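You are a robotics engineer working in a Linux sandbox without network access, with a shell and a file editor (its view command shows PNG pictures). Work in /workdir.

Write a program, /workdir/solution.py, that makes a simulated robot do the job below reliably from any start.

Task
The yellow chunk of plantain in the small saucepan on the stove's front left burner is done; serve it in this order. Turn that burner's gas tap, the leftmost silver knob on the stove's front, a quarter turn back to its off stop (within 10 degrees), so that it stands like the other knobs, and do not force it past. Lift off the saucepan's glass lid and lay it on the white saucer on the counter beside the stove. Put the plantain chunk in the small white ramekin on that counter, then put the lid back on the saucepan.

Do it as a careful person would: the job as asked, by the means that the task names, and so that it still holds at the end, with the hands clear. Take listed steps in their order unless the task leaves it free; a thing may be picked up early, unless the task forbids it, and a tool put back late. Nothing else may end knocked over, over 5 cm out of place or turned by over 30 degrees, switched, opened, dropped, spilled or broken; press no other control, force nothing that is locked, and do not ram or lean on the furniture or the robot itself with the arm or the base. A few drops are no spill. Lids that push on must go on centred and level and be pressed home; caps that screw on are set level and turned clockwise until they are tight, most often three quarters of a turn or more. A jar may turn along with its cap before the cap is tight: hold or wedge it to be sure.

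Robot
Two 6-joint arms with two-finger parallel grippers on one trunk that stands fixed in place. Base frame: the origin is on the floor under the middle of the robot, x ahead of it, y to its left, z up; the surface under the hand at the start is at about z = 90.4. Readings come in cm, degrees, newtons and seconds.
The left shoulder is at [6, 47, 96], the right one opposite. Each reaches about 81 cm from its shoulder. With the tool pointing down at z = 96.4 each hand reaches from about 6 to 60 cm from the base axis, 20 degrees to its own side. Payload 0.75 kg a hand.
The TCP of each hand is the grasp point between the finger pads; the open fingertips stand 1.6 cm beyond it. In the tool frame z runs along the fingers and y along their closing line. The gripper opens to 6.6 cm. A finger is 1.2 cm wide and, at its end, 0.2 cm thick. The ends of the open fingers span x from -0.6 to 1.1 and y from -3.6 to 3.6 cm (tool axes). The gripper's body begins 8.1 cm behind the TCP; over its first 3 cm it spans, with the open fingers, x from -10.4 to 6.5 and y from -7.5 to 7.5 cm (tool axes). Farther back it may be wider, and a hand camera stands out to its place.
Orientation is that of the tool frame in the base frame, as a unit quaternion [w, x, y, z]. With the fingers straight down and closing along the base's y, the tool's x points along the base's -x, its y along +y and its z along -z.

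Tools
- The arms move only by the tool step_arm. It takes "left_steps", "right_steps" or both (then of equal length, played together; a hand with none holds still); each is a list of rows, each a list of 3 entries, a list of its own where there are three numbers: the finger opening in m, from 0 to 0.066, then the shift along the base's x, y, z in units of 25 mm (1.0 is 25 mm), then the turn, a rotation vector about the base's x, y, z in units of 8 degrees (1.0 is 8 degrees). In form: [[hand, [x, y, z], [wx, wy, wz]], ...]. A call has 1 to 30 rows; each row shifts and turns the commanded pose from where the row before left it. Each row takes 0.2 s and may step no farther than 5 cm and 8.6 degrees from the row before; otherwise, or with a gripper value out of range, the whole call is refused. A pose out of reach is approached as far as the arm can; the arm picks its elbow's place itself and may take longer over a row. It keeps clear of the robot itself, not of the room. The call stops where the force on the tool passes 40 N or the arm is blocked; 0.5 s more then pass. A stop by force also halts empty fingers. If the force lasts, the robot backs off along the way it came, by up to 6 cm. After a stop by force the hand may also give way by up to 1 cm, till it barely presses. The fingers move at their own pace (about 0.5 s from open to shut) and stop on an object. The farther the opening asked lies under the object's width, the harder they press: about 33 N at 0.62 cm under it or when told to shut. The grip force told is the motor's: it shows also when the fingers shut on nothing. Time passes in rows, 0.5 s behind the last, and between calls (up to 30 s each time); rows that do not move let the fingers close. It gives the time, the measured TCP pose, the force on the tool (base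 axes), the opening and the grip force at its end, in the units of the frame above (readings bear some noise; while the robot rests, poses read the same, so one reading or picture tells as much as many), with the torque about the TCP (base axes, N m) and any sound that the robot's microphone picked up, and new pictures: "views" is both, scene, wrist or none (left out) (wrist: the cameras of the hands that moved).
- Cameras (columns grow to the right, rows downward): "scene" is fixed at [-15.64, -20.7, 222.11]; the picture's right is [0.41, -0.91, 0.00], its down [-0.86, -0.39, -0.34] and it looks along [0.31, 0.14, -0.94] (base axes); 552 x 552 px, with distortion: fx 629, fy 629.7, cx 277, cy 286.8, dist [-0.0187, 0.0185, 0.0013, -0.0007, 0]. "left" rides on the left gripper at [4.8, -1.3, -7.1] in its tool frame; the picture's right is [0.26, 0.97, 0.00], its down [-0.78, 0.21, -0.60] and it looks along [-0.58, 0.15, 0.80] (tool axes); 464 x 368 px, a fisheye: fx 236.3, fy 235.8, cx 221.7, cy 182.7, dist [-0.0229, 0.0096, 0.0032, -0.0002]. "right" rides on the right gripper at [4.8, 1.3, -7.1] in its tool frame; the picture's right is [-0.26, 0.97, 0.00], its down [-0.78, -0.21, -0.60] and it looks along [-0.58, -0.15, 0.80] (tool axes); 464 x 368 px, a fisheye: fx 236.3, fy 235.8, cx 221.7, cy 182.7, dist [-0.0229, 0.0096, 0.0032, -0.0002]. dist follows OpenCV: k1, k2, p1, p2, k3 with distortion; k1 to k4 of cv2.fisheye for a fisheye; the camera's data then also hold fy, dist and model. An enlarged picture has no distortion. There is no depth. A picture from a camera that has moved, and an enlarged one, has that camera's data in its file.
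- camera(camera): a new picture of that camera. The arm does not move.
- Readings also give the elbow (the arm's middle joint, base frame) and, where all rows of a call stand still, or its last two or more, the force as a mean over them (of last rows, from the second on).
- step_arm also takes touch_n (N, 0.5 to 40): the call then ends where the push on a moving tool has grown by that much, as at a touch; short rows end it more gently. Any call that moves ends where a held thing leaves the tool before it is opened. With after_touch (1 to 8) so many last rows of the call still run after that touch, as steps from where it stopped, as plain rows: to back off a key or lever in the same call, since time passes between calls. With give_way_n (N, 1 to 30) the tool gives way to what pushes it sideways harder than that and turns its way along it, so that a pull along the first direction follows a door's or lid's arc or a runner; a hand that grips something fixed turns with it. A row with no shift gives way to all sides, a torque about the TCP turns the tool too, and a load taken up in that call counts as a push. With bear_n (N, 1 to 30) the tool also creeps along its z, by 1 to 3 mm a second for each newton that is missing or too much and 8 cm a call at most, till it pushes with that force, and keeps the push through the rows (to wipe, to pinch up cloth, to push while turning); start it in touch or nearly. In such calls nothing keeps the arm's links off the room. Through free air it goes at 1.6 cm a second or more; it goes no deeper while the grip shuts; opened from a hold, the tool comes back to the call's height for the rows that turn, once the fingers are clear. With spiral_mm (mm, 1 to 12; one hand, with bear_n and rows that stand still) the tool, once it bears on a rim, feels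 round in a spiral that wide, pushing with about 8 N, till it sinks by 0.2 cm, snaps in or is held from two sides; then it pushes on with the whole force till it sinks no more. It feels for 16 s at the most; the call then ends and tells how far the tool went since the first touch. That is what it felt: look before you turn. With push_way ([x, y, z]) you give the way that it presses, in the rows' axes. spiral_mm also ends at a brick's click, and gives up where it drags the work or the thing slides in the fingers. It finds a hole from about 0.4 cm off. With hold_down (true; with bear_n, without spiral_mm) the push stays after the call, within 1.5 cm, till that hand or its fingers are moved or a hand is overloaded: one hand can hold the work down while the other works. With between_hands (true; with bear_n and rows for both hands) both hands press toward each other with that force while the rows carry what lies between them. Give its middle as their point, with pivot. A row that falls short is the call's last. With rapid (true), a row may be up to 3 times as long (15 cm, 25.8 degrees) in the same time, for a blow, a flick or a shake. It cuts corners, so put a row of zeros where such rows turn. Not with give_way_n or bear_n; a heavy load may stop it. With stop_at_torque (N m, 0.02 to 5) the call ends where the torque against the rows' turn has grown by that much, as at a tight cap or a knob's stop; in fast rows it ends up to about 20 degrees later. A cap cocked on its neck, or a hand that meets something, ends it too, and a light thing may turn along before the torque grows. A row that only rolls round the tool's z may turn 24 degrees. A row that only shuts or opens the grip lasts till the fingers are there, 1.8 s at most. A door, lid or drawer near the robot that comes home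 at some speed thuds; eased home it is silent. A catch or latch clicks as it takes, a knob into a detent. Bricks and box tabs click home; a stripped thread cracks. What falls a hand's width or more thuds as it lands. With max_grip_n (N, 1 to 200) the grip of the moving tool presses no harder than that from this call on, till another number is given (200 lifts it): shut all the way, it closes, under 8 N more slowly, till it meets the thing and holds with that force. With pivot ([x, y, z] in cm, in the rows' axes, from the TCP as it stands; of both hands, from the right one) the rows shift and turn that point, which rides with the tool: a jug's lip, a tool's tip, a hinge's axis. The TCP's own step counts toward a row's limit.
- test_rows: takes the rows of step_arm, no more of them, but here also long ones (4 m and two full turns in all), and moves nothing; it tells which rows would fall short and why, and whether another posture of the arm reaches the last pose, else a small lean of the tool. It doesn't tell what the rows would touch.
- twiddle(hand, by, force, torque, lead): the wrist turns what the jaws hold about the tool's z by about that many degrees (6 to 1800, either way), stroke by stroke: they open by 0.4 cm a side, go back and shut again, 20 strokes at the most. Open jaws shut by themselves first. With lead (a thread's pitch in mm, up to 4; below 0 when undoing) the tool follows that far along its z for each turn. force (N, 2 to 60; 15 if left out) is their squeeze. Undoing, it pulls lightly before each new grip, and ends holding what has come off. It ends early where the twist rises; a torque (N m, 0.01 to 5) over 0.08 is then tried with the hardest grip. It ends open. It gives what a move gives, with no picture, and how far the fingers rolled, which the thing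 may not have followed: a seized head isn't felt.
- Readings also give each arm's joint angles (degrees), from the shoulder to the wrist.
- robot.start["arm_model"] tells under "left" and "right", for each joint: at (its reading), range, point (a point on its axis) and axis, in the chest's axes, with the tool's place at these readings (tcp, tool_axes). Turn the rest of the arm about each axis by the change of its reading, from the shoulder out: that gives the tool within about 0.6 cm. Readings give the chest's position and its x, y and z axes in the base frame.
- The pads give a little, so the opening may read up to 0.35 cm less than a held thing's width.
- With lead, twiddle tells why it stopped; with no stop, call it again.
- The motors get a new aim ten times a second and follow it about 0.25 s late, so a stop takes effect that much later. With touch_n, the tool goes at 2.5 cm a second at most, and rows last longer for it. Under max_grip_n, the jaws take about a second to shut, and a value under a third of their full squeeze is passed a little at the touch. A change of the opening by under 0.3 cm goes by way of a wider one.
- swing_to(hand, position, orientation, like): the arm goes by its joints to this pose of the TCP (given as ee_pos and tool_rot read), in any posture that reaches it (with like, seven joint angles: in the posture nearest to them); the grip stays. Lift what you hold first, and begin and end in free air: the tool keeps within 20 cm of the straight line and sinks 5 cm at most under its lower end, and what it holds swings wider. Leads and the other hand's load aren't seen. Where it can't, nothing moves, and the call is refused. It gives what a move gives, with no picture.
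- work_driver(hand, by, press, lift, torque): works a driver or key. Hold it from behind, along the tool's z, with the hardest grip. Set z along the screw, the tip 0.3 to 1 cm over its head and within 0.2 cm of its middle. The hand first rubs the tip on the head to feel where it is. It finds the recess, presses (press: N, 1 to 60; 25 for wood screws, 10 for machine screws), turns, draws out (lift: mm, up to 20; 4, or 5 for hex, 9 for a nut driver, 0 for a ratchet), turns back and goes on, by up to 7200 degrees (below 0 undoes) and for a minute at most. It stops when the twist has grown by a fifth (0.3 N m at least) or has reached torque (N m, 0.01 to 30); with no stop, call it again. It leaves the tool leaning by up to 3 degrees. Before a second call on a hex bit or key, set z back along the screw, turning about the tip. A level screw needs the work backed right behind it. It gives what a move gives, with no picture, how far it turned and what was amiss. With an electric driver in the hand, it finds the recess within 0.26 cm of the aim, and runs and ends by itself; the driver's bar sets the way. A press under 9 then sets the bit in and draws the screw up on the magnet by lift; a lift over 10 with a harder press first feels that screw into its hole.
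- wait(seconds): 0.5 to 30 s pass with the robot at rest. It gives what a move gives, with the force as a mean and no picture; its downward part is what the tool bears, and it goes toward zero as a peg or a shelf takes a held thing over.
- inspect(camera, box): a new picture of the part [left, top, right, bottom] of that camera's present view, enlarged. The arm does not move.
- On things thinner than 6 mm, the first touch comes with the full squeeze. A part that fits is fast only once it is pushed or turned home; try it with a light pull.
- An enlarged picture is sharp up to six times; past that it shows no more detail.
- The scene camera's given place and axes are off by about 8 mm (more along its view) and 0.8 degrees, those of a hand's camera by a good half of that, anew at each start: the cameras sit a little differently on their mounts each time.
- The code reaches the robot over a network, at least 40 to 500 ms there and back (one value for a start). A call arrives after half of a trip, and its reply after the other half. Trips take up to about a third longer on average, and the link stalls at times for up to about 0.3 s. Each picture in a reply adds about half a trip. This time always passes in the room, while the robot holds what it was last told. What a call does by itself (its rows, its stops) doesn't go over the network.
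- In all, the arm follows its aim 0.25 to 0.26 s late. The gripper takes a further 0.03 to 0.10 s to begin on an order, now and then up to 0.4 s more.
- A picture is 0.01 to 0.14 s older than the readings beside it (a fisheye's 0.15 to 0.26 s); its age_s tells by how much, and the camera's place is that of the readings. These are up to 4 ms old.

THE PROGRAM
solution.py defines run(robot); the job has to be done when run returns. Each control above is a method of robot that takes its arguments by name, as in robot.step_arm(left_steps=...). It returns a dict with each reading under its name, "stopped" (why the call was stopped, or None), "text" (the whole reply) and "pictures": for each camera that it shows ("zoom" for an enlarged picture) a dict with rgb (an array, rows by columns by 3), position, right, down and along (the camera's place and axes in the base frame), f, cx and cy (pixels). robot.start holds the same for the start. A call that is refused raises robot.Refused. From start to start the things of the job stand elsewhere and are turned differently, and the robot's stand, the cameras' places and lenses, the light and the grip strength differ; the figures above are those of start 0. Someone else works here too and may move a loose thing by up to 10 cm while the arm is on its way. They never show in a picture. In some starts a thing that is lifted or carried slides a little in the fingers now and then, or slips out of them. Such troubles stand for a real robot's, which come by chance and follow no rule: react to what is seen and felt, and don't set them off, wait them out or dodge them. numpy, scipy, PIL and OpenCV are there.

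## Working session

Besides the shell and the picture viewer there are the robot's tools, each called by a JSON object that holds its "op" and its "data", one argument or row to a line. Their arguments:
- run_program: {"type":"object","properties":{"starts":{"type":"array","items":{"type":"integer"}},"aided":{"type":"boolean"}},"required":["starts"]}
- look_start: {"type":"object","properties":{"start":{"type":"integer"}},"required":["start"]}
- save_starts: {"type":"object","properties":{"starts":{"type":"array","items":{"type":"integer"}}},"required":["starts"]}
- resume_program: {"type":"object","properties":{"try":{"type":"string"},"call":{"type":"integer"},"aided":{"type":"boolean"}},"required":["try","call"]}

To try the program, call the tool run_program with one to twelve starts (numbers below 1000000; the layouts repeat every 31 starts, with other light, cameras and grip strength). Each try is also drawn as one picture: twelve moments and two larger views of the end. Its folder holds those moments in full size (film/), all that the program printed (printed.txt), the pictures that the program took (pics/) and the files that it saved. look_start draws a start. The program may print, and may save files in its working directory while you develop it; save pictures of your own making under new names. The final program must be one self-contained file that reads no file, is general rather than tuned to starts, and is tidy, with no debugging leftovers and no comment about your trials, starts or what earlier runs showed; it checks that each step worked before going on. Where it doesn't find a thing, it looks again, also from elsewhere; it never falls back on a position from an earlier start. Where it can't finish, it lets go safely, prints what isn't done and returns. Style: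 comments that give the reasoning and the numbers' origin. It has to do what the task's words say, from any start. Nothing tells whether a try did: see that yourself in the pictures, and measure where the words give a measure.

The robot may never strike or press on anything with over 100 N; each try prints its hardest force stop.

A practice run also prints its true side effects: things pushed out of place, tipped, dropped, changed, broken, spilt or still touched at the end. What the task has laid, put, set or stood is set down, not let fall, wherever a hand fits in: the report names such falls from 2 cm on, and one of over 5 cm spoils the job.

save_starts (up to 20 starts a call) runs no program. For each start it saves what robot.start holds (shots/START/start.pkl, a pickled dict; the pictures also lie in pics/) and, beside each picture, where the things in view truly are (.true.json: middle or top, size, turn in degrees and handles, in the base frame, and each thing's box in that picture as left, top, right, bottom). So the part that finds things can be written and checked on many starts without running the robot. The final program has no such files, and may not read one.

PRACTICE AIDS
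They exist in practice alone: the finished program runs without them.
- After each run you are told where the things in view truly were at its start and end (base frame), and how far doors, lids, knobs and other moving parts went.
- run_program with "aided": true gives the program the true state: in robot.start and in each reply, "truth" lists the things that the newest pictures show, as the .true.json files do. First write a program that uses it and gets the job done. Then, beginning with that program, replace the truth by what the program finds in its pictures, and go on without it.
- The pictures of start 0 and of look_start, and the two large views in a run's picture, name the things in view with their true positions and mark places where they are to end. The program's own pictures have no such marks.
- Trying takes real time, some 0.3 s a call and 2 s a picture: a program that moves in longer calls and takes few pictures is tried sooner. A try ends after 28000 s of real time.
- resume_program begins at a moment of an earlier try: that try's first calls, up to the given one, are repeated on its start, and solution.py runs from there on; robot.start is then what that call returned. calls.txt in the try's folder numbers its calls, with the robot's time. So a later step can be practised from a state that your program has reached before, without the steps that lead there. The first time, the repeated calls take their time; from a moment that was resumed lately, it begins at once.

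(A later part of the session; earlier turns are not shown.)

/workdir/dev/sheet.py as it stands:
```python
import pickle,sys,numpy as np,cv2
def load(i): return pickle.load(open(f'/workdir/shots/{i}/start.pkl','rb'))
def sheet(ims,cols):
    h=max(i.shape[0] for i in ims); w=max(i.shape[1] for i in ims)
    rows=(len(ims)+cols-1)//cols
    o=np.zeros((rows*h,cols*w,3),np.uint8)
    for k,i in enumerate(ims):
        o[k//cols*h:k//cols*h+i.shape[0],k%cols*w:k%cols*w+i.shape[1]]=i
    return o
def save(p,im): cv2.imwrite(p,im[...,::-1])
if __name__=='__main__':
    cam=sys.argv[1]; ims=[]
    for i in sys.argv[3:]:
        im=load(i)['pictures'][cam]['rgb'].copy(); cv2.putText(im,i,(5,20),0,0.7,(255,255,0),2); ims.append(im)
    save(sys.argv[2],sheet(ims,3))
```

```bash
cd /workdir; ls; ls src dev runs; cat src/10_base.py
```

```text
__pycache__
dev
pics
runs
shots
solution.py
src
start0
dev:
a.png
b.png
build.sh
core.py
exp_head.py
finger0.py
finger1.py
geo.py
knob1.py
knobobs.pkl
lg.py
prog.py
rec.py
sheet.py
showlog.py
t_scene.py

runs:
003_start0
004_start12
005_start26
005_start4
005_start9
006_start21
007_start0
007_start12

src:
10_base.py
15_shapes.py
20_arm.py
30_tap.py
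90_run.py
import copy
import itertools
from collections import namedtuple

import cv2
import numpy as np
from scipy.ndimage import map_coordinates
from scipy.optimize import least_squares
from scipy.spatial.transform import Rotation

AHEAD, LEFT, UP = np.eye(3)
FINGERS_DOWN = np.diag([-1.0, 1.0, -1.0])

# Robot: from its description and from arm_model.
OPEN = 6.6            # widest opening
TIP = np.array([0.3, 0.0, 1.6])   # middle of the fingertips' end, tool frame
HAND_LENGTH = 20.0    # wrist joint to TCP
WRIST_REACH = 59.6    # upper arm 30.6 plus forearm 30.0, less 1 to keep the elbow bent


class Failed(Exception):
    """A step could not be finished."""


# ---------------------------------------------------------------- geometry

def rot(vector):
    """Rotation matrix of a rotation vector in degrees."""
    return Rotation.from_rotvec(np.asarray(vector, float), degrees=True).as_matrix()


def rotvec(matrix):
    return Rotation.from_matrix(matrix).as_rotvec(degrees=True)


def from_quat(q):
    return Rotation.from_quat([q[1], q[2], q[3], q[0]]).as_matrix()


def norm(vector):
    return float(np.linalg.norm(vector))


def unit(vectors):
    return vectors / (np.linalg.norm(vectors, axis=-1, keepdims=True) + 1e-12)


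def at_height(point, z):
    return np.array([point[0], point[1], z], float)


def apart(a, b):
    """Distance of two points as seen from above."""
    return norm(np.subtract(a[:2], b[:2]))


def slanted(tilt, heading=0.0):
    """Tool axes that lean `tilt` degrees forward of straight down, fingers closing level."""
    return rot(heading * UP) @ rot(-tilt * LEFT) @ FINGERS_DOWN


# ---------------------------------------------------------------- pictures

class View:
    """A picture with its camera model; maps between base-frame points and pixels."""

    def __init__(self, picture):
        self.rgb = picture["rgb"]
        self.size = np.array(self.rgb.shape[1::-1])
        self.focal = np.array([picture["f"], picture.get("fy", picture["f"])])
        self.centre = np.array([picture["cx"], picture["cy"]])
        self.fisheye = picture.get("model") == "fisheye"
        k = np.asarray(picture.get("dist", np.zeros(4)), float)
        # The scene lens's tangential terms shift a pixel by under 0.5 px and are left out.
        self.poly = [k[3], k[2], k[1], k[0], 1] if self.fisheye else [k[1], k[0], 1]
        self.pos = np.array(picture["position"], float)
        u, _, v = np.linalg.svd(np.array([picture["right"], picture["down"], picture["along"]]).T)
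        self.axes = u @ v
        self.tcp = None
        self.free = np.ones(self.rgb.shape[:2], np.uint8)   # 0 where the robot itself is in the picture
        self.channels = {}
        self.smooth = cv2.GaussianBlur(self.rgb.astype(np.float32), (0, 0), 0.8)
        self.grey = self.smooth.mean(2)
        self.log = np.log(self.grey + 12)   # 12 grey levels keep the grain of black parts down

    def turned(self, turn):
        """This view if the hand were turned about its TCP by the rotation vector `turn`."""
        view, matrix = copy.copy(self), rot(turn)
        view.pos, view.axes = self.tcp + matrix @ (self.pos - self.tcp), matrix @ self.axes
        return view

    def project(self, points):
        c = (np.asarray(points, float) - self.pos) @ self.axes
        side = np.hypot(c[..., 0], c[..., 1]) + 1e-9
        t = np.arctan2(side, c[..., 2]) if self.fisheye else side / np.maximum(c[..., 2], 1e-3)
        radius = t * np.polyval(self.poly, np.minimum(t * t, 2.0))
        return self.centre + self.focal * c[..., :2] * (radius / side)[..., None]

    def ray(self, pixels):
        xy = (np.asarray(pixels, float) - self.centre) / self.focal
        t = radius = np.linalg.norm(xy, axis=-1) + 1e-9
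        for _ in range(6):
            t = radius / np.polyval(self.poly, t * t)
        angle = t if self.fisheye else np.arctan(t)
        c = np.concatenate([xy * (np.sin(angle) / radius)[..., None], np.cos(angle)[..., None]], -1)
        return c @ self.axes.T

    def on_level(self, pixels, z):
        """Where the pixels' rays meet the level plane at height z."""
        rays = self.ray(pixels)
        return self.pos + rays * ((z - self.pos[2]) / np.minimum(rays[..., 2:], -1e-3))

    def scale(self, point):
        """Pixels per cm at a point."""
        return self.focal[0] / norm(point - self.pos)

    def shows(self, pixels):
        """Which pixels lie in the picture and are not covered."""
        column, row = np.moveaxis(np.clip(pixels, 0, self.size - 1).astype(int), -1, 0)
        return np.all((pixels >= 3) & (pixels < self.size - 4), axis=-1) & (self.free[row, column] > 0)

    def cover(self, points):
        """Mark what a convex body hides."""
        hull = cv2.convexHull(np.clip(self.project(points), -2000, 2000).astype(np.int32))
        cv2.fillConvexPoly(self.free, hull, 0)
        cv2.polylines(self.free, [hull], True, 0, 7)


def sample(image, pixels):
    return map_coordinates(image, [pixels[..., 1], pixels[..., 0]], order=1, mode="nearest")


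def outline_pixels(view, points, tangents):
    """Pixels of an outline's points, and the outline's normals in the picture."""
    pixels = view.project(points)
    t = unit(view.project(points + 0.01 * tangents) - pixels)
    return pixels, np.stack([t[..., 1], -t[..., 0]], -1)


def nearest_edges(view, image, pixels, normals, reach, least, signed=True):
    """The steepest rise of `image` within `reach` pixels along each normal, to a part of a pixel."""
    steps = np.arange(-reach, reach + 0.01, 0.25)
    slope = np.gradient(sample(image, pixels[:, None] + steps[:, None] * normals[:, None]), 0.25, axis=1)
    slope = np.maximum(slope, 0) if signed else np.abs(slope)
    best, rows, near = slope.argmax(1), np.arange(len(pixels)), np.arange(-4, 5)
    weight = slope[rows[:, None], np.clip(best[:, None] + near, 0, len(steps) - 1)]
    offset = steps[best] + 0.25 * (weight @ near) / (weight.sum(1) + 1e-6)
    good = (slope[rows, best] > least) & (best > 0) & (best < len(steps) - 1)
    return pixels + offset[:, None] * normals, good


def blobs(mask, least):
    """Connected patches of a mask, each as an array of (column, row)."""
    count, labels, stats, _ = cv2.connectedComponentsWithStats(mask.astype(np.uint8))
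    found = []
    for i in range(1, count):
        x, y, w, h, area = stats[i]
        if area >= least:
            found.append(np.argwhere(labels[y:y + h, x:x + w] == i)[:, ::-1] + np.array([x, y], float))
    return found


def finger_outline(width):
    """The three straight edges of each finger that its camera sees, in the tool frame.

    They were triangulated from pictures of the fingers at several openings.
    """
    points, tangents = [], []
    for side in (-1, 1):
        y = width / 2
        for start, way, span, count, sense in (
                ((0.8, y + 0.17, 1.6), (0.21, 0.415, -1), (0.2, 2.6), 14, 1),
                ((0.8, y - 0.02, 1.6), (-1, 0, 0), (0.15, 0.85), 8, -1),
                ((-0.2, y - 0.02, 1.6), (-0.345, 0.093, -1), (0.2, 4.5), 14, -1)):
            start, way = np.array([start, way]) * [1, side, 1]
            points.append(start + np.linspace(*span, count)[:, None] * way)
            tangents.append(np.tile(way * sense * side, (count, 1)))
    return np.concatenate(points), np.concatenate(tangents)


def finger_body(width, side):
    """Corners of one finger in the tool frame, from its tip to 7 cm behind it."""
    back = np.linspace(0, 7, 8)[:, None]
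    corners = [(0.8, -0.02, 1.6) + back * (0.1, 0.093, -1), (-0.2, -0.02, 1.6) + back * (-0.345, 0.093, -1),
               (0.8, 0.17, 1.6) + back * (0.21, 0.415, -1), (-0.2, 0.17, 1.6) + back * (-0.345, 0.415, -1)]
    return (np.concatenate(corners) + [0, width / 2, 0]) * [1, side, 1]


def fit_mount(view, width):
    """How far a hand camera (view in the tool frame) sits off its given place, and the share of edges that fit."""
    points, tangents = finger_outline(width)
    grid = np.arange(-2.2, 2.21, 0.12)   # over four times the stated error of the mount
    shifts = np.stack(np.meshgrid(grid, grid, grid[::2]), -1).reshape(-1, 3) @ view.axes.T
    _, normals = outline_pixels(view, points, tangents)
    pixels, step = view.project(points - shifts[:, None]), 4 * normals
    contrast = sample(view.log, pixels + step) - sample(view.log, pixels - step)
    shift = shifts[np.clip(contrast, -0.3, 0.6).mean(1).argmax()]
    for reach in (6, 4, 3):
        pixels, normals = outline_pixels(view, points - shift, tangents)
        edges, good = nearest_edges(view, view.grey, pixels, normals, reach, 2.0)
        good &= view.shows(pixels)
        if good.sum() < 20:
            return shift, 0.0
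        fit = least_squares(lambda s: ((view.project(points - s) - edges) * normals).sum(1)[good],
                            shift, loss="soft_l1", f_scale=0.5)
        shift = fit.x
    return shift, np.sum(np.abs(fit.fun) < 1.5) / len(points)
```

```bash
cd /workdir; cat src/15_shapes.py src/20_arm.py
```

```text
# ---------------------------------------------------------------- round things

def lathe(*profile):
    """Points of a round body from (radius, height) pairs."""
    angles = np.linspace(0, 2 * np.pi, 48, endpoint=False)
    return np.concatenate([np.c_[r * np.cos(angles), r * np.sin(angles), np.full(48, z)] for r, z in profile])


# A convex piece of a thing: its points, how many of its outline to use, the picture
# channel it shows in, and whether it is lighter (1) or darker (-1) than what is round it (0: either).
Part = namedtuple("Part", "points count channel polarity")
# A thing as it was found: the middle of its underside, its own up, and the share of its outline seen.
Sighting = namedtuple("Sighting", "pos up share")

# Sizes were measured on enlarged pictures from the side and from above.
LID_HEAD = lathe((1.5, 5.5), (1.9, 5.33), (2.1, 4.9), (2.03, 4.55), (1.7, 4.2), (0.95, 3.65))
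LID = (Part(LID_HEAD, 40, "grey", -1),
       Part(lathe((6.9, 0.3), (6.85, 0.0)), 48, "grey", 0),
       Part(lathe((5.9, 0.85)), 32, "grey", 0))
PAN = (Part(lathe((6.75, 0.0)), 64, "grey", 1),)
SAUCER = (Part(lathe((7.0, 1.7)), 64, "white", 1),)
RAMEKIN = (Part(lathe((4.85, 4.9), (4.0, 0.2)), 64, "white", 1),)
CHUNK = (Part(lathe((1.6, 3.4), (1.8, 3.0), (1.8, 0.4), (1.6, 0.0)), 40, "yellow", 1),)


def channel(view, name):
    """A picture in which a kind of thing stands out; logarithms make it the same in any light."""
    if name not in view.channels:
        r, g, b = np.moveaxis(np.log(view.smooth + 12), 2, 0)
        view.channels[name] = {"grey": view.log, "white": 2 * b - r, "yellow": 2 * (g - b)}[name]
    return view.channels[name]


def silhouette(view, points, count):
    """Evenly spaced points round a convex body as the view sees it, with normals that point into it."""
    pixels = view.project(points)
    hull = cv2.convexHull(pixels.astype(np.float32), returnPoints=False).ravel()
    hull = np.r_[hull, hull[0]]
    length = np.r_[0, np.cumsum(np.linalg.norm(np.diff(pixels[hull], axis=0), axis=1))]
    at = (np.arange(count) + 0.5) / count * length[-1]
    outline = np.stack([np.interp(at, length, column) for column in points[hull].T], 1)
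    around = view.project(outline)
    along = unit(np.roll(around, -1, 0) - np.roll(around, 1, 0))
    normals = np.stack([along[:, 1], -along[:, 0]], 1)
    return outline, normals * np.sign(((around.mean(0) - around) * normals).sum())


def search(view, shape, centre, radius, heights=(0.0,), lean=(0, 0, 0)):
    """The place within `radius` of `centre` where the shape's outline has most contrast, and that contrast (0 to 1)."""
    step = max(0.25, radius / 60)
    grid = np.arange(-radius, radius + 1e-6, step)
    shifts = np.stack(np.meshgrid(grid, grid, heights), -1).reshape(-1, 3)
    shifts = shifts[np.hypot(shifts[:, 0], shifts[:, 1]) <= radius + 1e-6]
    gap = max(1.5, 0.8 * step * view.scale(centre))
    total, counted = np.zeros(len(shifts)), np.zeros(len(shifts))
    for part in shape:
        outline, normals = silhouette(view, centre + part.points @ rot(lean).T, part.count)
        pixels, image = view.project(outline + shifts[:, None]), channel(view, part.channel)
        rise = sample(image, pixels + gap * normals) - sample(image, pixels - gap * normals)
        rise = np.clip(rise * part.polarity if part.polarity else np.abs(rise) - 0.08, -0.25, 0.25) / 0.25
        seen = view.shows(pixels)
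        total += (rise * seen).sum(1)
        counted += 0.3 * part.count + 0.7 * seen.sum(1)   # what is hidden counts a little against a place
    score = total / counted
    return centre + shifts[score.argmax()], score.max()


def refine(view, shape, pos, height_doubt, lean_doubt, lean=(0, 0, 0)):
    """Fit place and lean of a shape to the edges next to its outline."""
    start = np.r_[pos, lean[:2]]
    x, share = start, 0.0
    doubts = np.array([3.0, 3.0, height_doubt, lean_doubt, lean_doubt])
    for reach in (0.5, 0.3, 0.2, 0.15):   # cm
        turn, terms, shown = rot([x[3], x[4], 0]), [], 0
        for part in shape:
            outline, normals = silhouette(view, x[:3] + part.points @ turn.T, part.count)
            pixels = view.project(outline)
            edges, good = nearest_edges(view, channel(view, part.channel), pixels, normals * (part.polarity or 1),
                                        max(2.0, reach * view.scale(x[:3])), 0.025, part.polarity != 0)
            good &= view.shows(pixels)
            shown += view.shows(pixels).sum()
            terms.append(np.c_[(outline - x[:3]) @ turn, edges, normals][good])
        terms = np.concatenate(terms)
        if len(terms) < 12:
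            return Sighting(pos, UP, 0.0)

        def misfit(y):
            pixels = view.project(y[:3] + terms[:, :3] @ rot([y[3], y[4], 0]).T)
            return np.r_[((pixels - terms[:, 3:5]) * terms[:, 5:]).sum(1) / tolerance, (y - start) / doubts]

        tolerance = max(0.8, 0.06 * view.scale(x[:3]))   # pixels; the models are good to 0.06 cm
        fit = least_squares(misfit, x, loss="soft_l1")
        x, share = fit.x, np.sum(np.abs(fit.fun[:-5]) < 1.5) / max(shown, 0.4 * sum(p.count for p in shape))
    return Sighting(x[:3], rot([x[3], x[4], 0]) @ UP, share)


# ---------------------------------------------------------------- arm

class Arm:
    """One arm with its camera.

    Places are kept in this arm's own readings, so its errors of place cancel out.
    `skew` turns the tool's read axes into its true ones. It is learnt from the pictures
    and kept in the tool frame, since most of it is a roll of the wrist.
    """

    def __init__(self, robot, side):
        self.robot, self.side, self.reading = robot, side, robot.start
        self.shoulder = np.array(robot.start["chest position"]) + robot.start["arm_model"][side]["point"][1]
        self.home = self.pos
        self.opening = OPEN
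        self.skew = np.eye(3)
        view = View(robot.start["pictures"][side])
        self.mount_pos = self.read_axes.T @ (view.pos - self.pos)
        self.mount_axes = self.read_axes.T @ view.axes
        self.calibrated = False

    @property
    def pos(self):
        return np.array(self.reading[self.side + "_ee_pos"])

    @property
    def read_axes(self):
        return from_quat(self.reading[self.side + "_tool_rot"])

    @property
    def axes(self):
        return self.read_axes @ self.skew

    @property
    def width(self):
        return self.reading[self.side + "_grip_width"]

    def learn_skew(self, turn):
        """Take in that the hand is truly turned by `turn` (base axes) from where it was believed."""
        self.skew = self.read_axes.T @ rot(turn) @ self.axes

    def play(self, shifts, turns, **options):
        """Play rows (cm, degrees); returns why they were stopped, or None."""
        rows = [[self.opening / 100, (np.asarray(s) / 2.5).tolist(), (np.asarray(t) / 8).tolist()]
                for s, t in zip(shifts, turns)]
        for first in range(0, len(rows), 30):
            self.reading = self.robot.step_arm(**{self.side + "_steps": rows[first:first + 30]}, **options)
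            if self.reading["stopped"]:
                return self.reading["stopped"]
        return None

    def shift(self, shift, turn=(0, 0, 0), pace=2.5, **options):
        """Move by a given amount, at most `pace` cm and three times as many degrees a row, easing in and out."""
        count = max(1, int(np.ceil(max(norm(shift) / pace, norm(turn) / min(3 * pace, 7.5)))))
        share = np.ones(count) if count < 3 else np.r_[0.4, np.ones(count - 1), 0.5, 0.2]
        share = share[:, None] / share.sum()
        return self.play(share * np.asarray(shift), share * np.asarray(turn), **options)

    def go(self, pos, axes=None, pace=2.5, within=None):
        """Move through free air to a true pose; with `within` (cm), take out the lag of the soft joints."""
        axes = self.axes if axes is None else axes
        for _ in range(4 if within else 1):
            stopped = self.shift(pos - self.pos, rotvec(axes @ self.axes.T), pace)
            if stopped:
                raise Failed(f"the {self.side} arm was stopped: {stopped}")
            if not within or (norm(pos - self.pos) < within and norm(rotvec(axes @ self.axes.T)) < 1.2):
                break

    def close_in(self, pos, axes=None, pace=0.5):
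        """The last stretch, where the fingers may meet something: one move and one small correction.

        Repeated corrections would wind the soft joints up against whatever they touch.
        Returns whether the way was free.
        """
        turn = np.zeros(3) if axes is None else rotvec(axes @ self.axes.T)
        if self.shift(pos - self.pos, turn, pace):
            return False
        miss = pos - self.pos
        if norm(miss) > 0.2 and self.shift(miss * min(1.0, 0.35 / norm(miss)), pace=pace):
            return False
        return norm(pos - self.pos) < 0.8

    def grip(self, opening, **options):
        """Set the opening and wait for the fingers; returns the width they reach."""
        self.opening = float(np.clip(opening, 0, OPEN))
        self.play(np.zeros((3, 3)), np.zeros((3, 3)), **options)
        return self.width

    def look(self):
        """A picture of the hand camera, placed by the readings, the found mount and the skew."""
        view = View(self.robot.camera(camera=self.side)["pictures"][self.side])
        view.tcp = self.pos
        view.pos, view.axes = self.pos + self.axes @ self.mount_pos, self.axes @ self.mount_axes
        view.free = cv2.circle(0 * view.free, tuple(int(c) for c in view.centre), 245, 1, -1)   # the lens's image circle
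        for side in (-1, 1):
            view.cover(self.pos + finger_body(self.width, side) @ self.axes.T)
        return view

    def calibrate(self):
        """Find the camera's true place on the hand from the open fingers; needs a light background."""
        if not self.calibrated:
            box = [100, 60, 340, 300]   # holds both fingertips wherever the camera sits
            view = View(self.robot.inspect(camera=self.side, box=box)["pictures"]["zoom"])
            view.pos, view.axes = self.mount_pos, self.mount_axes
            shift, share = fit_mount(view, self.width)
            trace("mount", self.side, shift, share)
            if share > 0.6:
                self.mount_pos, self.calibrated = self.mount_pos + shift, True
        return self.calibrated
```

```bash
cd /workdir; cat src/30_tap.py src/90_run.py; cat dev/build.sh dev/rec.py dev/lg.py
```

```text
# ---------------------------------------------------------------- gas tap

# The stove's front panel leans back 10 degrees. Columns: out of it, to the left, up along it.
PANEL = np.array([[-0.985, 0, 0.174], [0, 1, 0], [0.174, 0, 0.985]]).T
PANEL_OUT = PANEL[:, 0]
# Measured sizes of the stove, from the point where the tap's axis meets the panel (PANEL axes).
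TAP_HEIGHT = 85.2                             # that point above the floor
POINTER = np.array([2.55, 0.0, 1.32])         # middle of a knob's red mark when it is off
NEXT_KNOB = np.array([0.0, -7.5, 0.0])        # the knob to its right
SPARK = np.array([0.4, 6.4, -0.17])           # middle of the black spark button
BAR_DEPTH = 1.8    # fingertips here lie between the skirt (0.8) and the bar's face (2.55)
TAP_TILT = 40      # any flatter and the hand nears the robot's own deck, 2 cm under the knobs


def red_marks(view):
    """Middle and direction of each red pointer; the counter's brown specks have more green than blue."""
    r, g, b = np.moveaxis(view.smooth, 2, 0)
    mask = (r - np.maximum(g, b) > 0.38 * (view.grey + 10)) & (np.abs(g - b) < 0.3 * (r - g))
    marks = []
    for blob in blobs(mask, 4):
        spread, ways = np.linalg.eigh(np.cov(blob.T))
        if spread[1] > 2.5 * spread[0]:
            marks.append((blob.mean(0), ways[:, 1], len(blob)))
    return sorted(marks, key=lambda mark: -mark[2])[:10]


def dark_spots(view):
    """Middles of compact dark spots with a light surround."""
    surround = cv2.morphologyEx(view.grey, cv2.MORPH_CLOSE, np.ones((37, 37)))   # wider than the button ever looks
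    return [blob.mean(0) for blob in blobs(view.grey < 0.5 * surround, 30)
            if len(blob) > 0.6 * np.prod(np.ptp(blob, axis=0) + 1) and np.linalg.cond(np.cov(blob.T)) < 3]


def tap_landmarks(pivot, angle):
    """The tap's pointer, a point just beyond it, the spark button and the next knob's pointer."""
    turn = rot([-angle, 0, 0])
    return pivot + np.array([turn @ POINTER, turn @ (POINTER + 0.1 * UP), SPARK, POINTER + NEXT_KNOB]) @ PANEL.T


def see_tap(arm, pivot=None, angle=90.0, doubt=3.0):
    """Fit the tap's place and angle, and the hand's skew, to the pointers and the spark button.

    The tap is the knob between the button and the next knob. `doubt` (cm) is how far
    `pivot` may be off; once it is small, a finger may hide one of the two neighbours.
    Returns (pivot, angle) or None.
    """
    view = arm.look()
    marks, spots = red_marks(view), dark_spots(view)
    skew = rotvec(arm.axes @ arm.read_axes.T)
    best_cost, best = 14.0, None
    for mark, way, _ in marks:
        guess = pivot
        if pivot is None:
            guess = view.on_level(mark, TAP_HEIGHT + 0.4) - tap_landmarks(np.zeros(3), angle)[0]
        expected = view.project(tap_landmarks(guess, angle))
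        leeway = 3.0 * view.scale(guess)   # under half the distance between knobs
        if norm(expected[0] - mark) > leeway * max(1.0, doubt):
            continue
        expected += mark - expected[0]
        hidden = [None] if doubt < 1 else []
        for spot, other in itertools.product([s for s in spots if norm(s - expected[2]) < leeway] + hidden,
                                             [m for m, _, _ in marks if norm(m - expected[3]) < leeway] + hidden):
            pairs = [(i, pixel) for i, pixel in ((0, mark), (2, spot), (3, other)) if pixel is not None]
            if len(pairs) < 2:
                continue

            def misfit(x):
                # Each term is divided by its expected error, in pixels, degrees or cm.
                pixels = view.turned(x[3:6]).project(tap_landmarks(x[:3], x[6]))
                along = unit(pixels[1] - pixels[0])
                return np.r_[np.ravel([pixels[i] - pixel for i, pixel in pairs]) / 0.6,
                             np.degrees(along[0] * way[1] - along[1] * way[0]) / 2.5,
                             (x[:3] - guess) / doubt, x[2] - TAP_HEIGHT,
                             (x[3:6] + skew) / 4.0, x[3:6] / (1.0 + 2 * doubt), (x[6] - angle) / 45]

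            fit = least_squares(misfit, np.r_[guess, 0, 0, 0, angle])
            cost = fit.cost + 6 * (3 - len(pairs))
            if cost < best_cost:
                best_cost, best = cost, fit.x
    trace("tap", best, best_cost, len(marks), len(spots))
    if best is None:
        return None
    arm.learn_skew(best[3:6])
    return best[:3], best[6]


def tap_pose(pivot, tips, roll=0.0, back=0.0):
    """TCP and axes that put the fingertips at `tips` (PANEL axes), all turned by `roll` about the tap's axis."""
    turn = rot(roll * PANEL_OUT)
    axes = turn @ slanted(TAP_TILT)
    return pivot + turn @ PANEL @ tips - axes @ (TIP + [0, 0, back]), axes


def find_tap(arm):
    """Look along the stove's front from above the gap before it, then from closer by."""
    for sideways in (6, 16, -4, 26):
        arm.go(np.array([20.0, max(arm.home[1] + sideways, -38.0), 114.0]), slanted(15))
        arm.go(at_height(arm.pos, 103.0), slanted(25))
        seen = see_tap(arm)
        if seen:
            break
        arm.go(at_height(arm.pos, 114.0), slanted(15))
    else:
        raise Failed("the gas tap was not found")
    pivot, angle = seen
    for back in (8.0, 6.0, 10.0):
        arm.go(*tap_pose(pivot, [BAR_DEPTH, 0, 0], back=back))
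        if arm.calibrate():
            seen = see_tap(arm, pivot, angle, 2.0)
            if seen:
                return seen
    raise Failed("the gas tap was not recognised from close by")


def reach_tap(arm, pivot, angle, tips, roll):
    """Bring the fingertips to `tips`, checking by sight on the way. Returns the pivot and whether they got there."""
    for back in (3.5, 1.8):
        arm.go(*tap_pose(pivot, tips, roll, back), pace=1.5, within=0.3)
        pivot, angle = see_tap(arm, pivot, angle, 0.5) or (pivot, angle)
    return pivot, arm.close_in(*tap_pose(pivot, tips, roll))


def tip_tap(arm, pivot, angle):
    """Press the bar's right end down with shut fingers, which turns the tap by about 60 degrees.

    A pinch on the level bar would need the hand on its side, where the deck is in the way.
    """
    tips = rot([90 - angle, 0, 0]) @ [BAR_DEPTH, -1.4, 1.6]   # 0.7 clear of the bar, 0.7 in from its end
    arm.grip(0)
    pivot, there = reach_tap(arm, pivot, angle, tips, 0)
    if there:
        stroke = tap_pose(pivot, [BAR_DEPTH - 0.1, -1.3, -0.7])[0] - arm.pos
        trace("push", arm.shift(stroke, pace=0.3), arm.pos - tap_pose(pivot, [BAR_DEPTH - 0.1, -1.3, -0.7])[0])
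        arm.shift(PANEL @ [0.3, -0.4, 0.3], pace=0.5)   # off the bar before drawing back
    arm.shift(-5.0 * arm.axes[:, 2], pace=1.0)
    return pivot


def twist_tap(arm, pivot, angle):
    """Pinch the bar and swing the hand about the tap's axis until the bar stands upright."""
    roll = float(np.clip(angle, 0, 35))   # farther round, the hand's side nears the deck
    arm.grip(3.2)
    pivot, there = reach_tap(arm, pivot, angle, [BAR_DEPTH, 0, -0.2], roll)
    trace("there", there, arm.pos - tap_pose(pivot, [BAR_DEPTH, 0, -0.2], roll)[0], arm.width)
    if there and 0.5 < arm.grip(0, max_grip_n=20) < 2.0:   # the bar is 0.9 thick
        # 3 degrees more take up the play of the pinch. 20 N on a 1 cm fingertip
        # pass on 0.2 N m at the most, so the stop cannot be forced.
        arm.shift(np.zeros(3), -(roll + 3) * PANEL_OUT, pace=1.0, pivot=(pivot - arm.pos).tolist())
    trace("twist", arm.width)
    arm.grip(3.0)
    arm.shift(-5.0 * arm.axes[:, 2], pace=1.0)
    return pivot


def turn_off_tap(arm):
    """Turn the tap off and see that it is; returns where its axis meets the panel."""
    pivot, angle = find_tap(arm)
    for _ in range(6):
        if angle < 5:   # half of the 10 degrees allowed; the sight is good to about 2
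            break
        pivot = (tip_tap if angle > 55 else twist_tap)(arm, pivot, angle)
        expected = 35.0 if angle > 55 else 0.0
        arm.grip(OPEN)
        for back in (5.0, 8.0, 6.5):
            arm.go(*tap_pose(pivot, [BAR_DEPTH, 0, 0], back=back))
            seen = see_tap(arm, pivot, expected, 0.5)
            if seen:
                pivot, angle = seen
                break
        else:
            raise Failed("the gas tap could not be seen after turning it")
    arm.go(*tap_pose(pivot, [BAR_DEPTH, 0, 0], back=12.0))
    arm.go(at_height(arm.pos, 112.0), slanted(25))
    if angle > 9:
        raise Failed(f"the gas tap still stands at {angle:.0f} degrees")
    return pivot


def run(robot):
    arm = Arm(robot, "right")
    turn_off_tap(arm)
#!/bin/bash
cd /workdir; cat src/*.py > dev/prog.py
if [ "$1" = dev ]; then cat dev/prog.py $2 dev/rec.py > solution.py; else python3 dev/strip.py dev/prog.py > solution.py; fi
printf '\ndef trace(*a):\n    if VERBOSE: print(*[round(float(x),2) if isinstance(x,float) else x for x in a])\nVERBOSE=True\nnp.set_printoptions(precision=2, suppress=True, linewidth=200)\n' >> dev/prog.py
python3 -m py_compile solution.py

import pickle as _pickle, sys as _sys, traceback as _tb, builtins as _b
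np.set_printoptions(precision=2, suppress=True, linewidth=200)
_LOG=[]; _TXT=[]
def trace(*a):
    s=' '.join(('%.2f'%x if isinstance(x,float) else str(x)) for x in a)
    _TXT.append('#%d '%(len(_LOG)-1)+s)
class _Rec:
    def __init__(s,r): s._r=r; s.start=r.start; s.Refused=r.Refused; _LOG.append(('start',{},r.start,''))
    def __getattr__(s,n):
        f=getattr(s._r,n)
        def g(**k):
            who='>'.join(x.name for x in _tb.extract_stack()[:-1] if x.filename==_tb.extract_stack()[-1].filename and x.name not in('run','_run','<module>'))
            r=f(**k); _LOG.append((n,k,r,who))
            if r.get('stopped'): trace('STOP',r['stopped'],who)
            for l in r['text'].split('\n'):
                if 'sound' in l or 'heard' in l: trace('SOUND',l)
            return r
        return g
_run=run
_VIEWS=[]
_vi=View.__init__
def _vinit(s,p): _vi(s,p); _VIEWS.append((len(_LOG)-1,s))
View.__init__=_vinit
def run(robot):
    try: _run(_Rec(robot))
    except Exception:
        trace('EXC',_tb.format_exc()); raise
    finally:
        open('trace.txt','w').write('\n'.join(_TXT)+'\n')
        _pickle.dump(_LOG,open('log.pkl','wb'))
        _pickle.dump([(i,{k:x for k,x in v.__dict__.items() if k not in('rgb','smooth','grey','log','channels')}) for i,v in _VIEWS],open('views.pkl','wb'))
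import sys,pickle; sys.path.insert(0,'/workdir/dev')
import numpy as np,cv2,glob
from sheet import sheet,save
np.set_printoptions(precision=2,suppress=True,linewidth=200)
def log(run): return pickle.load(open(f'/workdir/runs/{run}/log.pkl','rb'))
def rows(run,a=0,b=999):
    for i,(n,k,r,who) in enumerate(log(run)):
        if not a<=i<=b or n not in('step_arm',): continue
        h='right' if 'right_steps' in k else 'left';S=k[h+'_steps'];d=np.sum([s[1] for s in S],0)*2.5;w=np.sum([s[2] for s in S],0)*8
        print(i,h[0],'>'.join(who.split('>')[-4:-1]).replace('>shift','').replace('>play',''),'d',d,'w%.0f'%np.linalg.norm(w),'p',r[h+'_ee_pos'],'F',r[h+'_wrist_force'],'g',r[h+'_grip_width'],r[h+'_grasp_force'],(r['stopped'] or '')[:60])
def pics(run,idx=None,cols=4,scale=1.0,out='/workdir/dev/a.png'):
    ims=[]
    for i,(n,k,r,who) in enumerate(log(run)):
        if idx and i not in idx: continue
        for c,p in (r.get('pictures') or {}).items():
            im=cv2.resize(p['rgb'],None,fx=scale,fy=scale,interpolation=cv2.INTER_AREA);cv2.putText(im,f'{i} '+'>'.join(who.split('>')[-3:-1]),(5,15),0,0.45,(255,255,0),1);ims.append(im)
    save(out,sheet(ims,cols))
if __name__=='__main__':
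    if sys.argv[1]=='rows': rows(sys.argv[2],*map(int,sys.argv[3:]))
    else: pics(sys.argv[2],[int(x) for x in sys.argv[5:]],int(sys.argv[3]),float(sys.argv[4]))
```

View /workdir/start0/pics/000_scene.png

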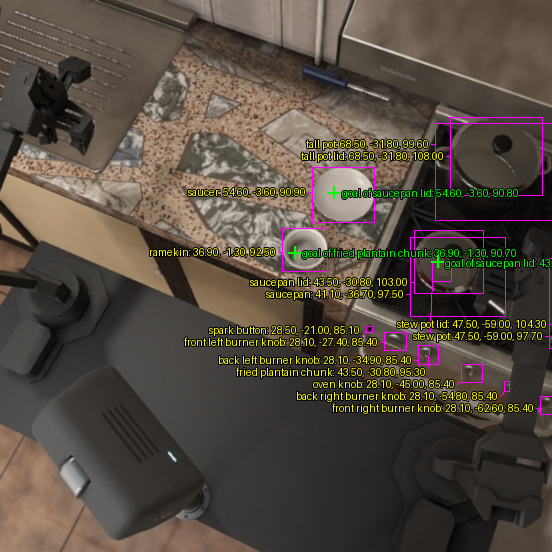

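```bash
cd /workdir; cat dev/geo.py dev/sheet.py dev/t_scene.py; ls shots/0 shots/0/pics; cat shots/0/pics/*scene.true.json | head -c 3000
```

```text
import numpy as np, cv2, pickle, json
from scipy.spatial.transform import Rotation as Rot
def load(i): return pickle.load(open(f'/workdir/shots/{i}/start.pkl','rb'))
def truth(i):
    T={}
    for c in ['scene','right','left']:
        for t in json.load(open(f'/workdir/shots/{i}/pics/000_{c}.true.json'))['things']: T[t['name']]=t
    return T
def axes(p):
    R=np.array([p['right'],p['down'],p['along']],float).T
    u,_,v=np.linalg.svd(R); return u@v
def project(p,X):
    X=np.asarray(X,float); c=(X-np.asarray(p['position']))@axes(p)
    f=p['f'];fy=p.get('fy',f);d=p.get('dist')
    if p.get('model')=='fisheye':
        r=np.hypot(c[...,0],c[...,1])+1e-12;t=np.arctan2(r,c[...,2]);t2=t*t
        s=t*(1+t2*(d[0]+t2*(d[1]+t2*(d[2]+t2*d[3]))))/r
        x,y=c[...,0]*s,c[...,1]*s
    else:
        x,y=c[...,0]/c[...,2],c[...,1]/c[...,2]
        if d is not None:
            r2=x*x+y*y;k=1+r2*(d[0]+r2*(d[1]+r2*d[4]))
            x,y=x*k+2*d[2]*x*y+d[3]*(r2+2*x*x),y*k+d[2]*(r2+2*y*y)+2*d[3]*x*y
    return np.stack([p['cx']+f*x,p['cy']+fy*y],-1)
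def ray(p,uv):
    uv=np.asarray(uv,float);f=p['f'];fy=p.get('fy',f);d=p.get('dist')
    x=(uv[...,0]-p['cx'])/f;y=(uv[...,1]-p['cy'])/fy
    if p.get('model')=='fisheye':
        rd=np.hypot(x,y)+1e-12;t=rd.copy()
        for _ in range(8):
            t2=t*t;t=rd/(1+t2*(d[0]+t2*(d[1]+t2*(d[2]+t2*d[3]))))
        c=np.stack([x/rd*np.sin(t),y/rd*np.sin(t),np.cos(t)],-1)
    else:
        if d is not None:
            x0,y0=x,y
            for _ in range(8):
                r2=x*x+y*y;k=1+r2*(d[0]+r2*(d[1]+r2*d[4]))
                x,y=(x0-2*d[2]*x*y-d[3]*(r2+2*x*x))/k,(y0-d[2]*(r2+2*y*y)-2*d[3]*x*y)/k
        c=np.stack([x,y,np.ones_like(x)],-1);c/=np.linalg.norm(c,axis=-1,keepdims=True)
    return c@axes(p).T
def tri(obs):
    A=np.zeros((3,3));b=np.zeros(3)
    for o,r in obs:
        M=np.eye(3)-np.outer(r,r);A+=M;b+=M@o
    X=np.linalg.solve(A,b)
    return X,[round(float(np.linalg.norm(np.cross(X-o,r))),2) for o,r in obs]
def onz(p,uv,z):
    r=ray(p,uv);o=np.asarray(p['position']);return o+r*((z-o[2])/r[...,2])[...,None]
def quat(q): return Rot.from_quat([q[1],q[2],q[3],q[0]]).as_matrix()
import pickle,sys,numpy as np,cv2
def load(i): return pickle.load(open(f'/workdir/shots/{i}/start.pkl','rb'))
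def sheet(ims,cols):
    h=max(i.shape[0] for i in ims); w=max(i.shape[1] for i in ims)
    rows=(len(ims)+cols-1)//cols
    o=np.zeros((rows*h,cols*w,3),np.uint8)
    for k,i in enumerate(ims):
        o[k//cols*h:k//cols*h+i.shape[0],k%cols*w:k%cols*w+i.shape[1]]=i
    return o
def save(p,im): cv2.imwrite(p,im[...,::-1])
if __name__=='__main__':
    cam=sys.argv[1]; ims=[]
    for i in sys.argv[3:]:
        im=load(i)['pictures'][cam]['rgb'].copy(); cv2.putText(im,i,(5,20),0,0.7,(255,255,0),2); ims.append(im)
    save(sys.argv[2],sheet(ims,3))
import sys,time; sys.path.insert(0,'/workdir/dev')
from prog import *
from geo import load,truth
for i in range(40):
    v=View(load(i)['pictures']['scene']);T=truth(i);K=np.array(T['front left burner knob']['pivot']);o=f'{i:2d}'
    t=time.time()
    for n,sh,c,r in [('saucer',SAUCER,at_height(K+[22,28,0],90),30),('ramekin',RAMEKIN,at_height(K+[22,28,0],90),30),('saucepan lid',LID,at_height(K+[14.5,-3.4,0],100.3),13)]:
        p,s=search(v,sh,c,r);f=refine(v,sh,p,0.1,0.1);e=f.pos[:2]-T[n]['centre'][:2]
        o+=' | %s %.2f %.2f %5.1f %5.1f'%(n[:4],s,f.share,*e)
    print(o,'%.1f'%(time.time()-t))
shots/0:
pics
start.pkl

shots/0/pics:
000_left.json
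000_left.png
000_left.true.json
000_right.json
000_right.png
000_right.true.json
000_scene.json
000_scene.png
000_scene.true.json
{"time_s": 0.0, "things": [{"name": "front left burner knob", "centre": [28.1, -27.4, 85.4], "handles": [[27.2, -27.4, 85.5]], "moves": "turns", "axis": [-0.99, 0.0, 0.17], "pivot": [29.0, -27.4, 85.2], "now": 90.0, "shut_open": [0.0, 160.0], "box": [384, 332, 406, 350]}, {"name": "saucepan lid", "centre": [43.5, -30.8, 103.0], "size": [13.8, 13.8, 5.5], "yaw": -90.0, "tilt": 0, "foot_top_z": [100.3, 105.8], "handles": [[43.5, -30.8, 105.1]], "box": [414, 230, 483, 293]}, {"name": "saucer", "centre": [54.6, -3.6, 90.9], "size": [14.4, 13.7, 1.8], "yaw": 97.0, "tilt": 0, "foot_top_z": [90.0, 91.8], "box": [312, 167, 374, 222]}, {"name": "fried plantain chunk", "centre": [43.5, -30.8, 95.3], "size": [3.6, 3.6, 3.4], "yaw": -90.0, "tilt": 0, "foot_top_z": [93.6, 97.0], "box": [432, 262, 451, 281]}, {"name": "ramekin", "centre": [36.9, -1.3, 92.5], "size": [10.0, 9.5, 5.0], "yaw": 55.0, "tilt": 0, "foot_top_z": [90.0, 95.0], "box": [282, 228, 327, 271]}, {"name": "saucepan", "centre": [41.1, -36.7, 97.5], "size": [26.7, 13.6, 8.6], "yaw": -112.0, "tilt": 0, "foot_top_z": [93.2, 101.8], "handles": [[38.0, -44.4, 100.5]], "box": [410, 237, 505, 316]}, {"name": "stew pot lid", "centre": [47.5, -59.0, 104.3], "size": [19.4, 19.4, 5.5], "yaw": -90.0, "tilt": 0, "foot_top_z": [101.6, 107.1], "handles": [[47.5, -59.0, 106.4]], "box": [553, 252, 566, 332]}, {"name": "oven knob", "centre": [28.1, -45.0, 85.4], "handles": [[27.2, -45.0, 85.5]], "moves": "turns", "axis": [-0.99, 0.0, 0.17], "pivot": [29.0, -45.0, 85.2], "now": 0.0, "shut_open": [0.0, 210.0], "box": [461, 364, 482, 382]}, {"name": "back left burner knob", "centre": [28.1, -34.9, 85.4], "handles":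 [[27.2, -34.9, 85.5]], "moves": "turns", "axis": [-0.99, 0.0, 0.17], "pivot": [29.0, -34.9, 85.2], "now": 0.0, "shut_open": [0.0, 160.0], "box": [418, 345, 438, 364]}, {"name": "stew pot", "centre": [47.5, -59.0, 97.7], "size": [25.7, 19.1, 9.0], "yaw": -30.0, "tilt": 0, "foot_top_z": [93.2, 102.2], "handles": [[58.1, -65.1, 100.2], [36.9, -52.9, 100.2]], "box": [549, 258, 566, 348]}, {"name": "back right burner knob", "centre": [28.1, -54.8, 85.4], "handles": [[27.2, -54.8, 85.5]], "moves": "turns", "axis": [-0.99, 0.0, 0.17], "pivot": [29.0, -54.8, 85.2], "now": 0.0, "shut_open": [0.0, 160.0], "box": [504, 381, 509, 391]}, {"name": "spark button", "centre": [28.5, -21.0, 85.1], "handles": [[28.1, -21.0, 85.2]], "moves": "slides", "axis": [0.99, 0.0, -0.17], "now": -0.0, "shut_open": [0.0, 0.4], "box": [366, 326, 372, 332]}, {"name": "front right burner knob", "centre": [28.1, -62.6, 85.4], "handles": [[27.2, -62.6, 85.5]], "moves": "turns", "axis": [-0.99, 0.0, 0.17], "pivot": [29.0, -62.6, 85.2], "now": 0.0, "shut_open": [0.0, 160.0], "box": [540, 396, 560, 414]}, {"name": "tall pot lid", "centre": [68.5, -31.8, 108.0], "size": [19.0, 19.0, 5.5], "yaw": -90.0, "tilt": 0, "foot_top_z": [105.3, 110.8], "handles": [[68.5, -31.8, 110.1]], "box": [450, 117, 542, 195]}, {"name": "tall pot", "centre": [68.5
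```

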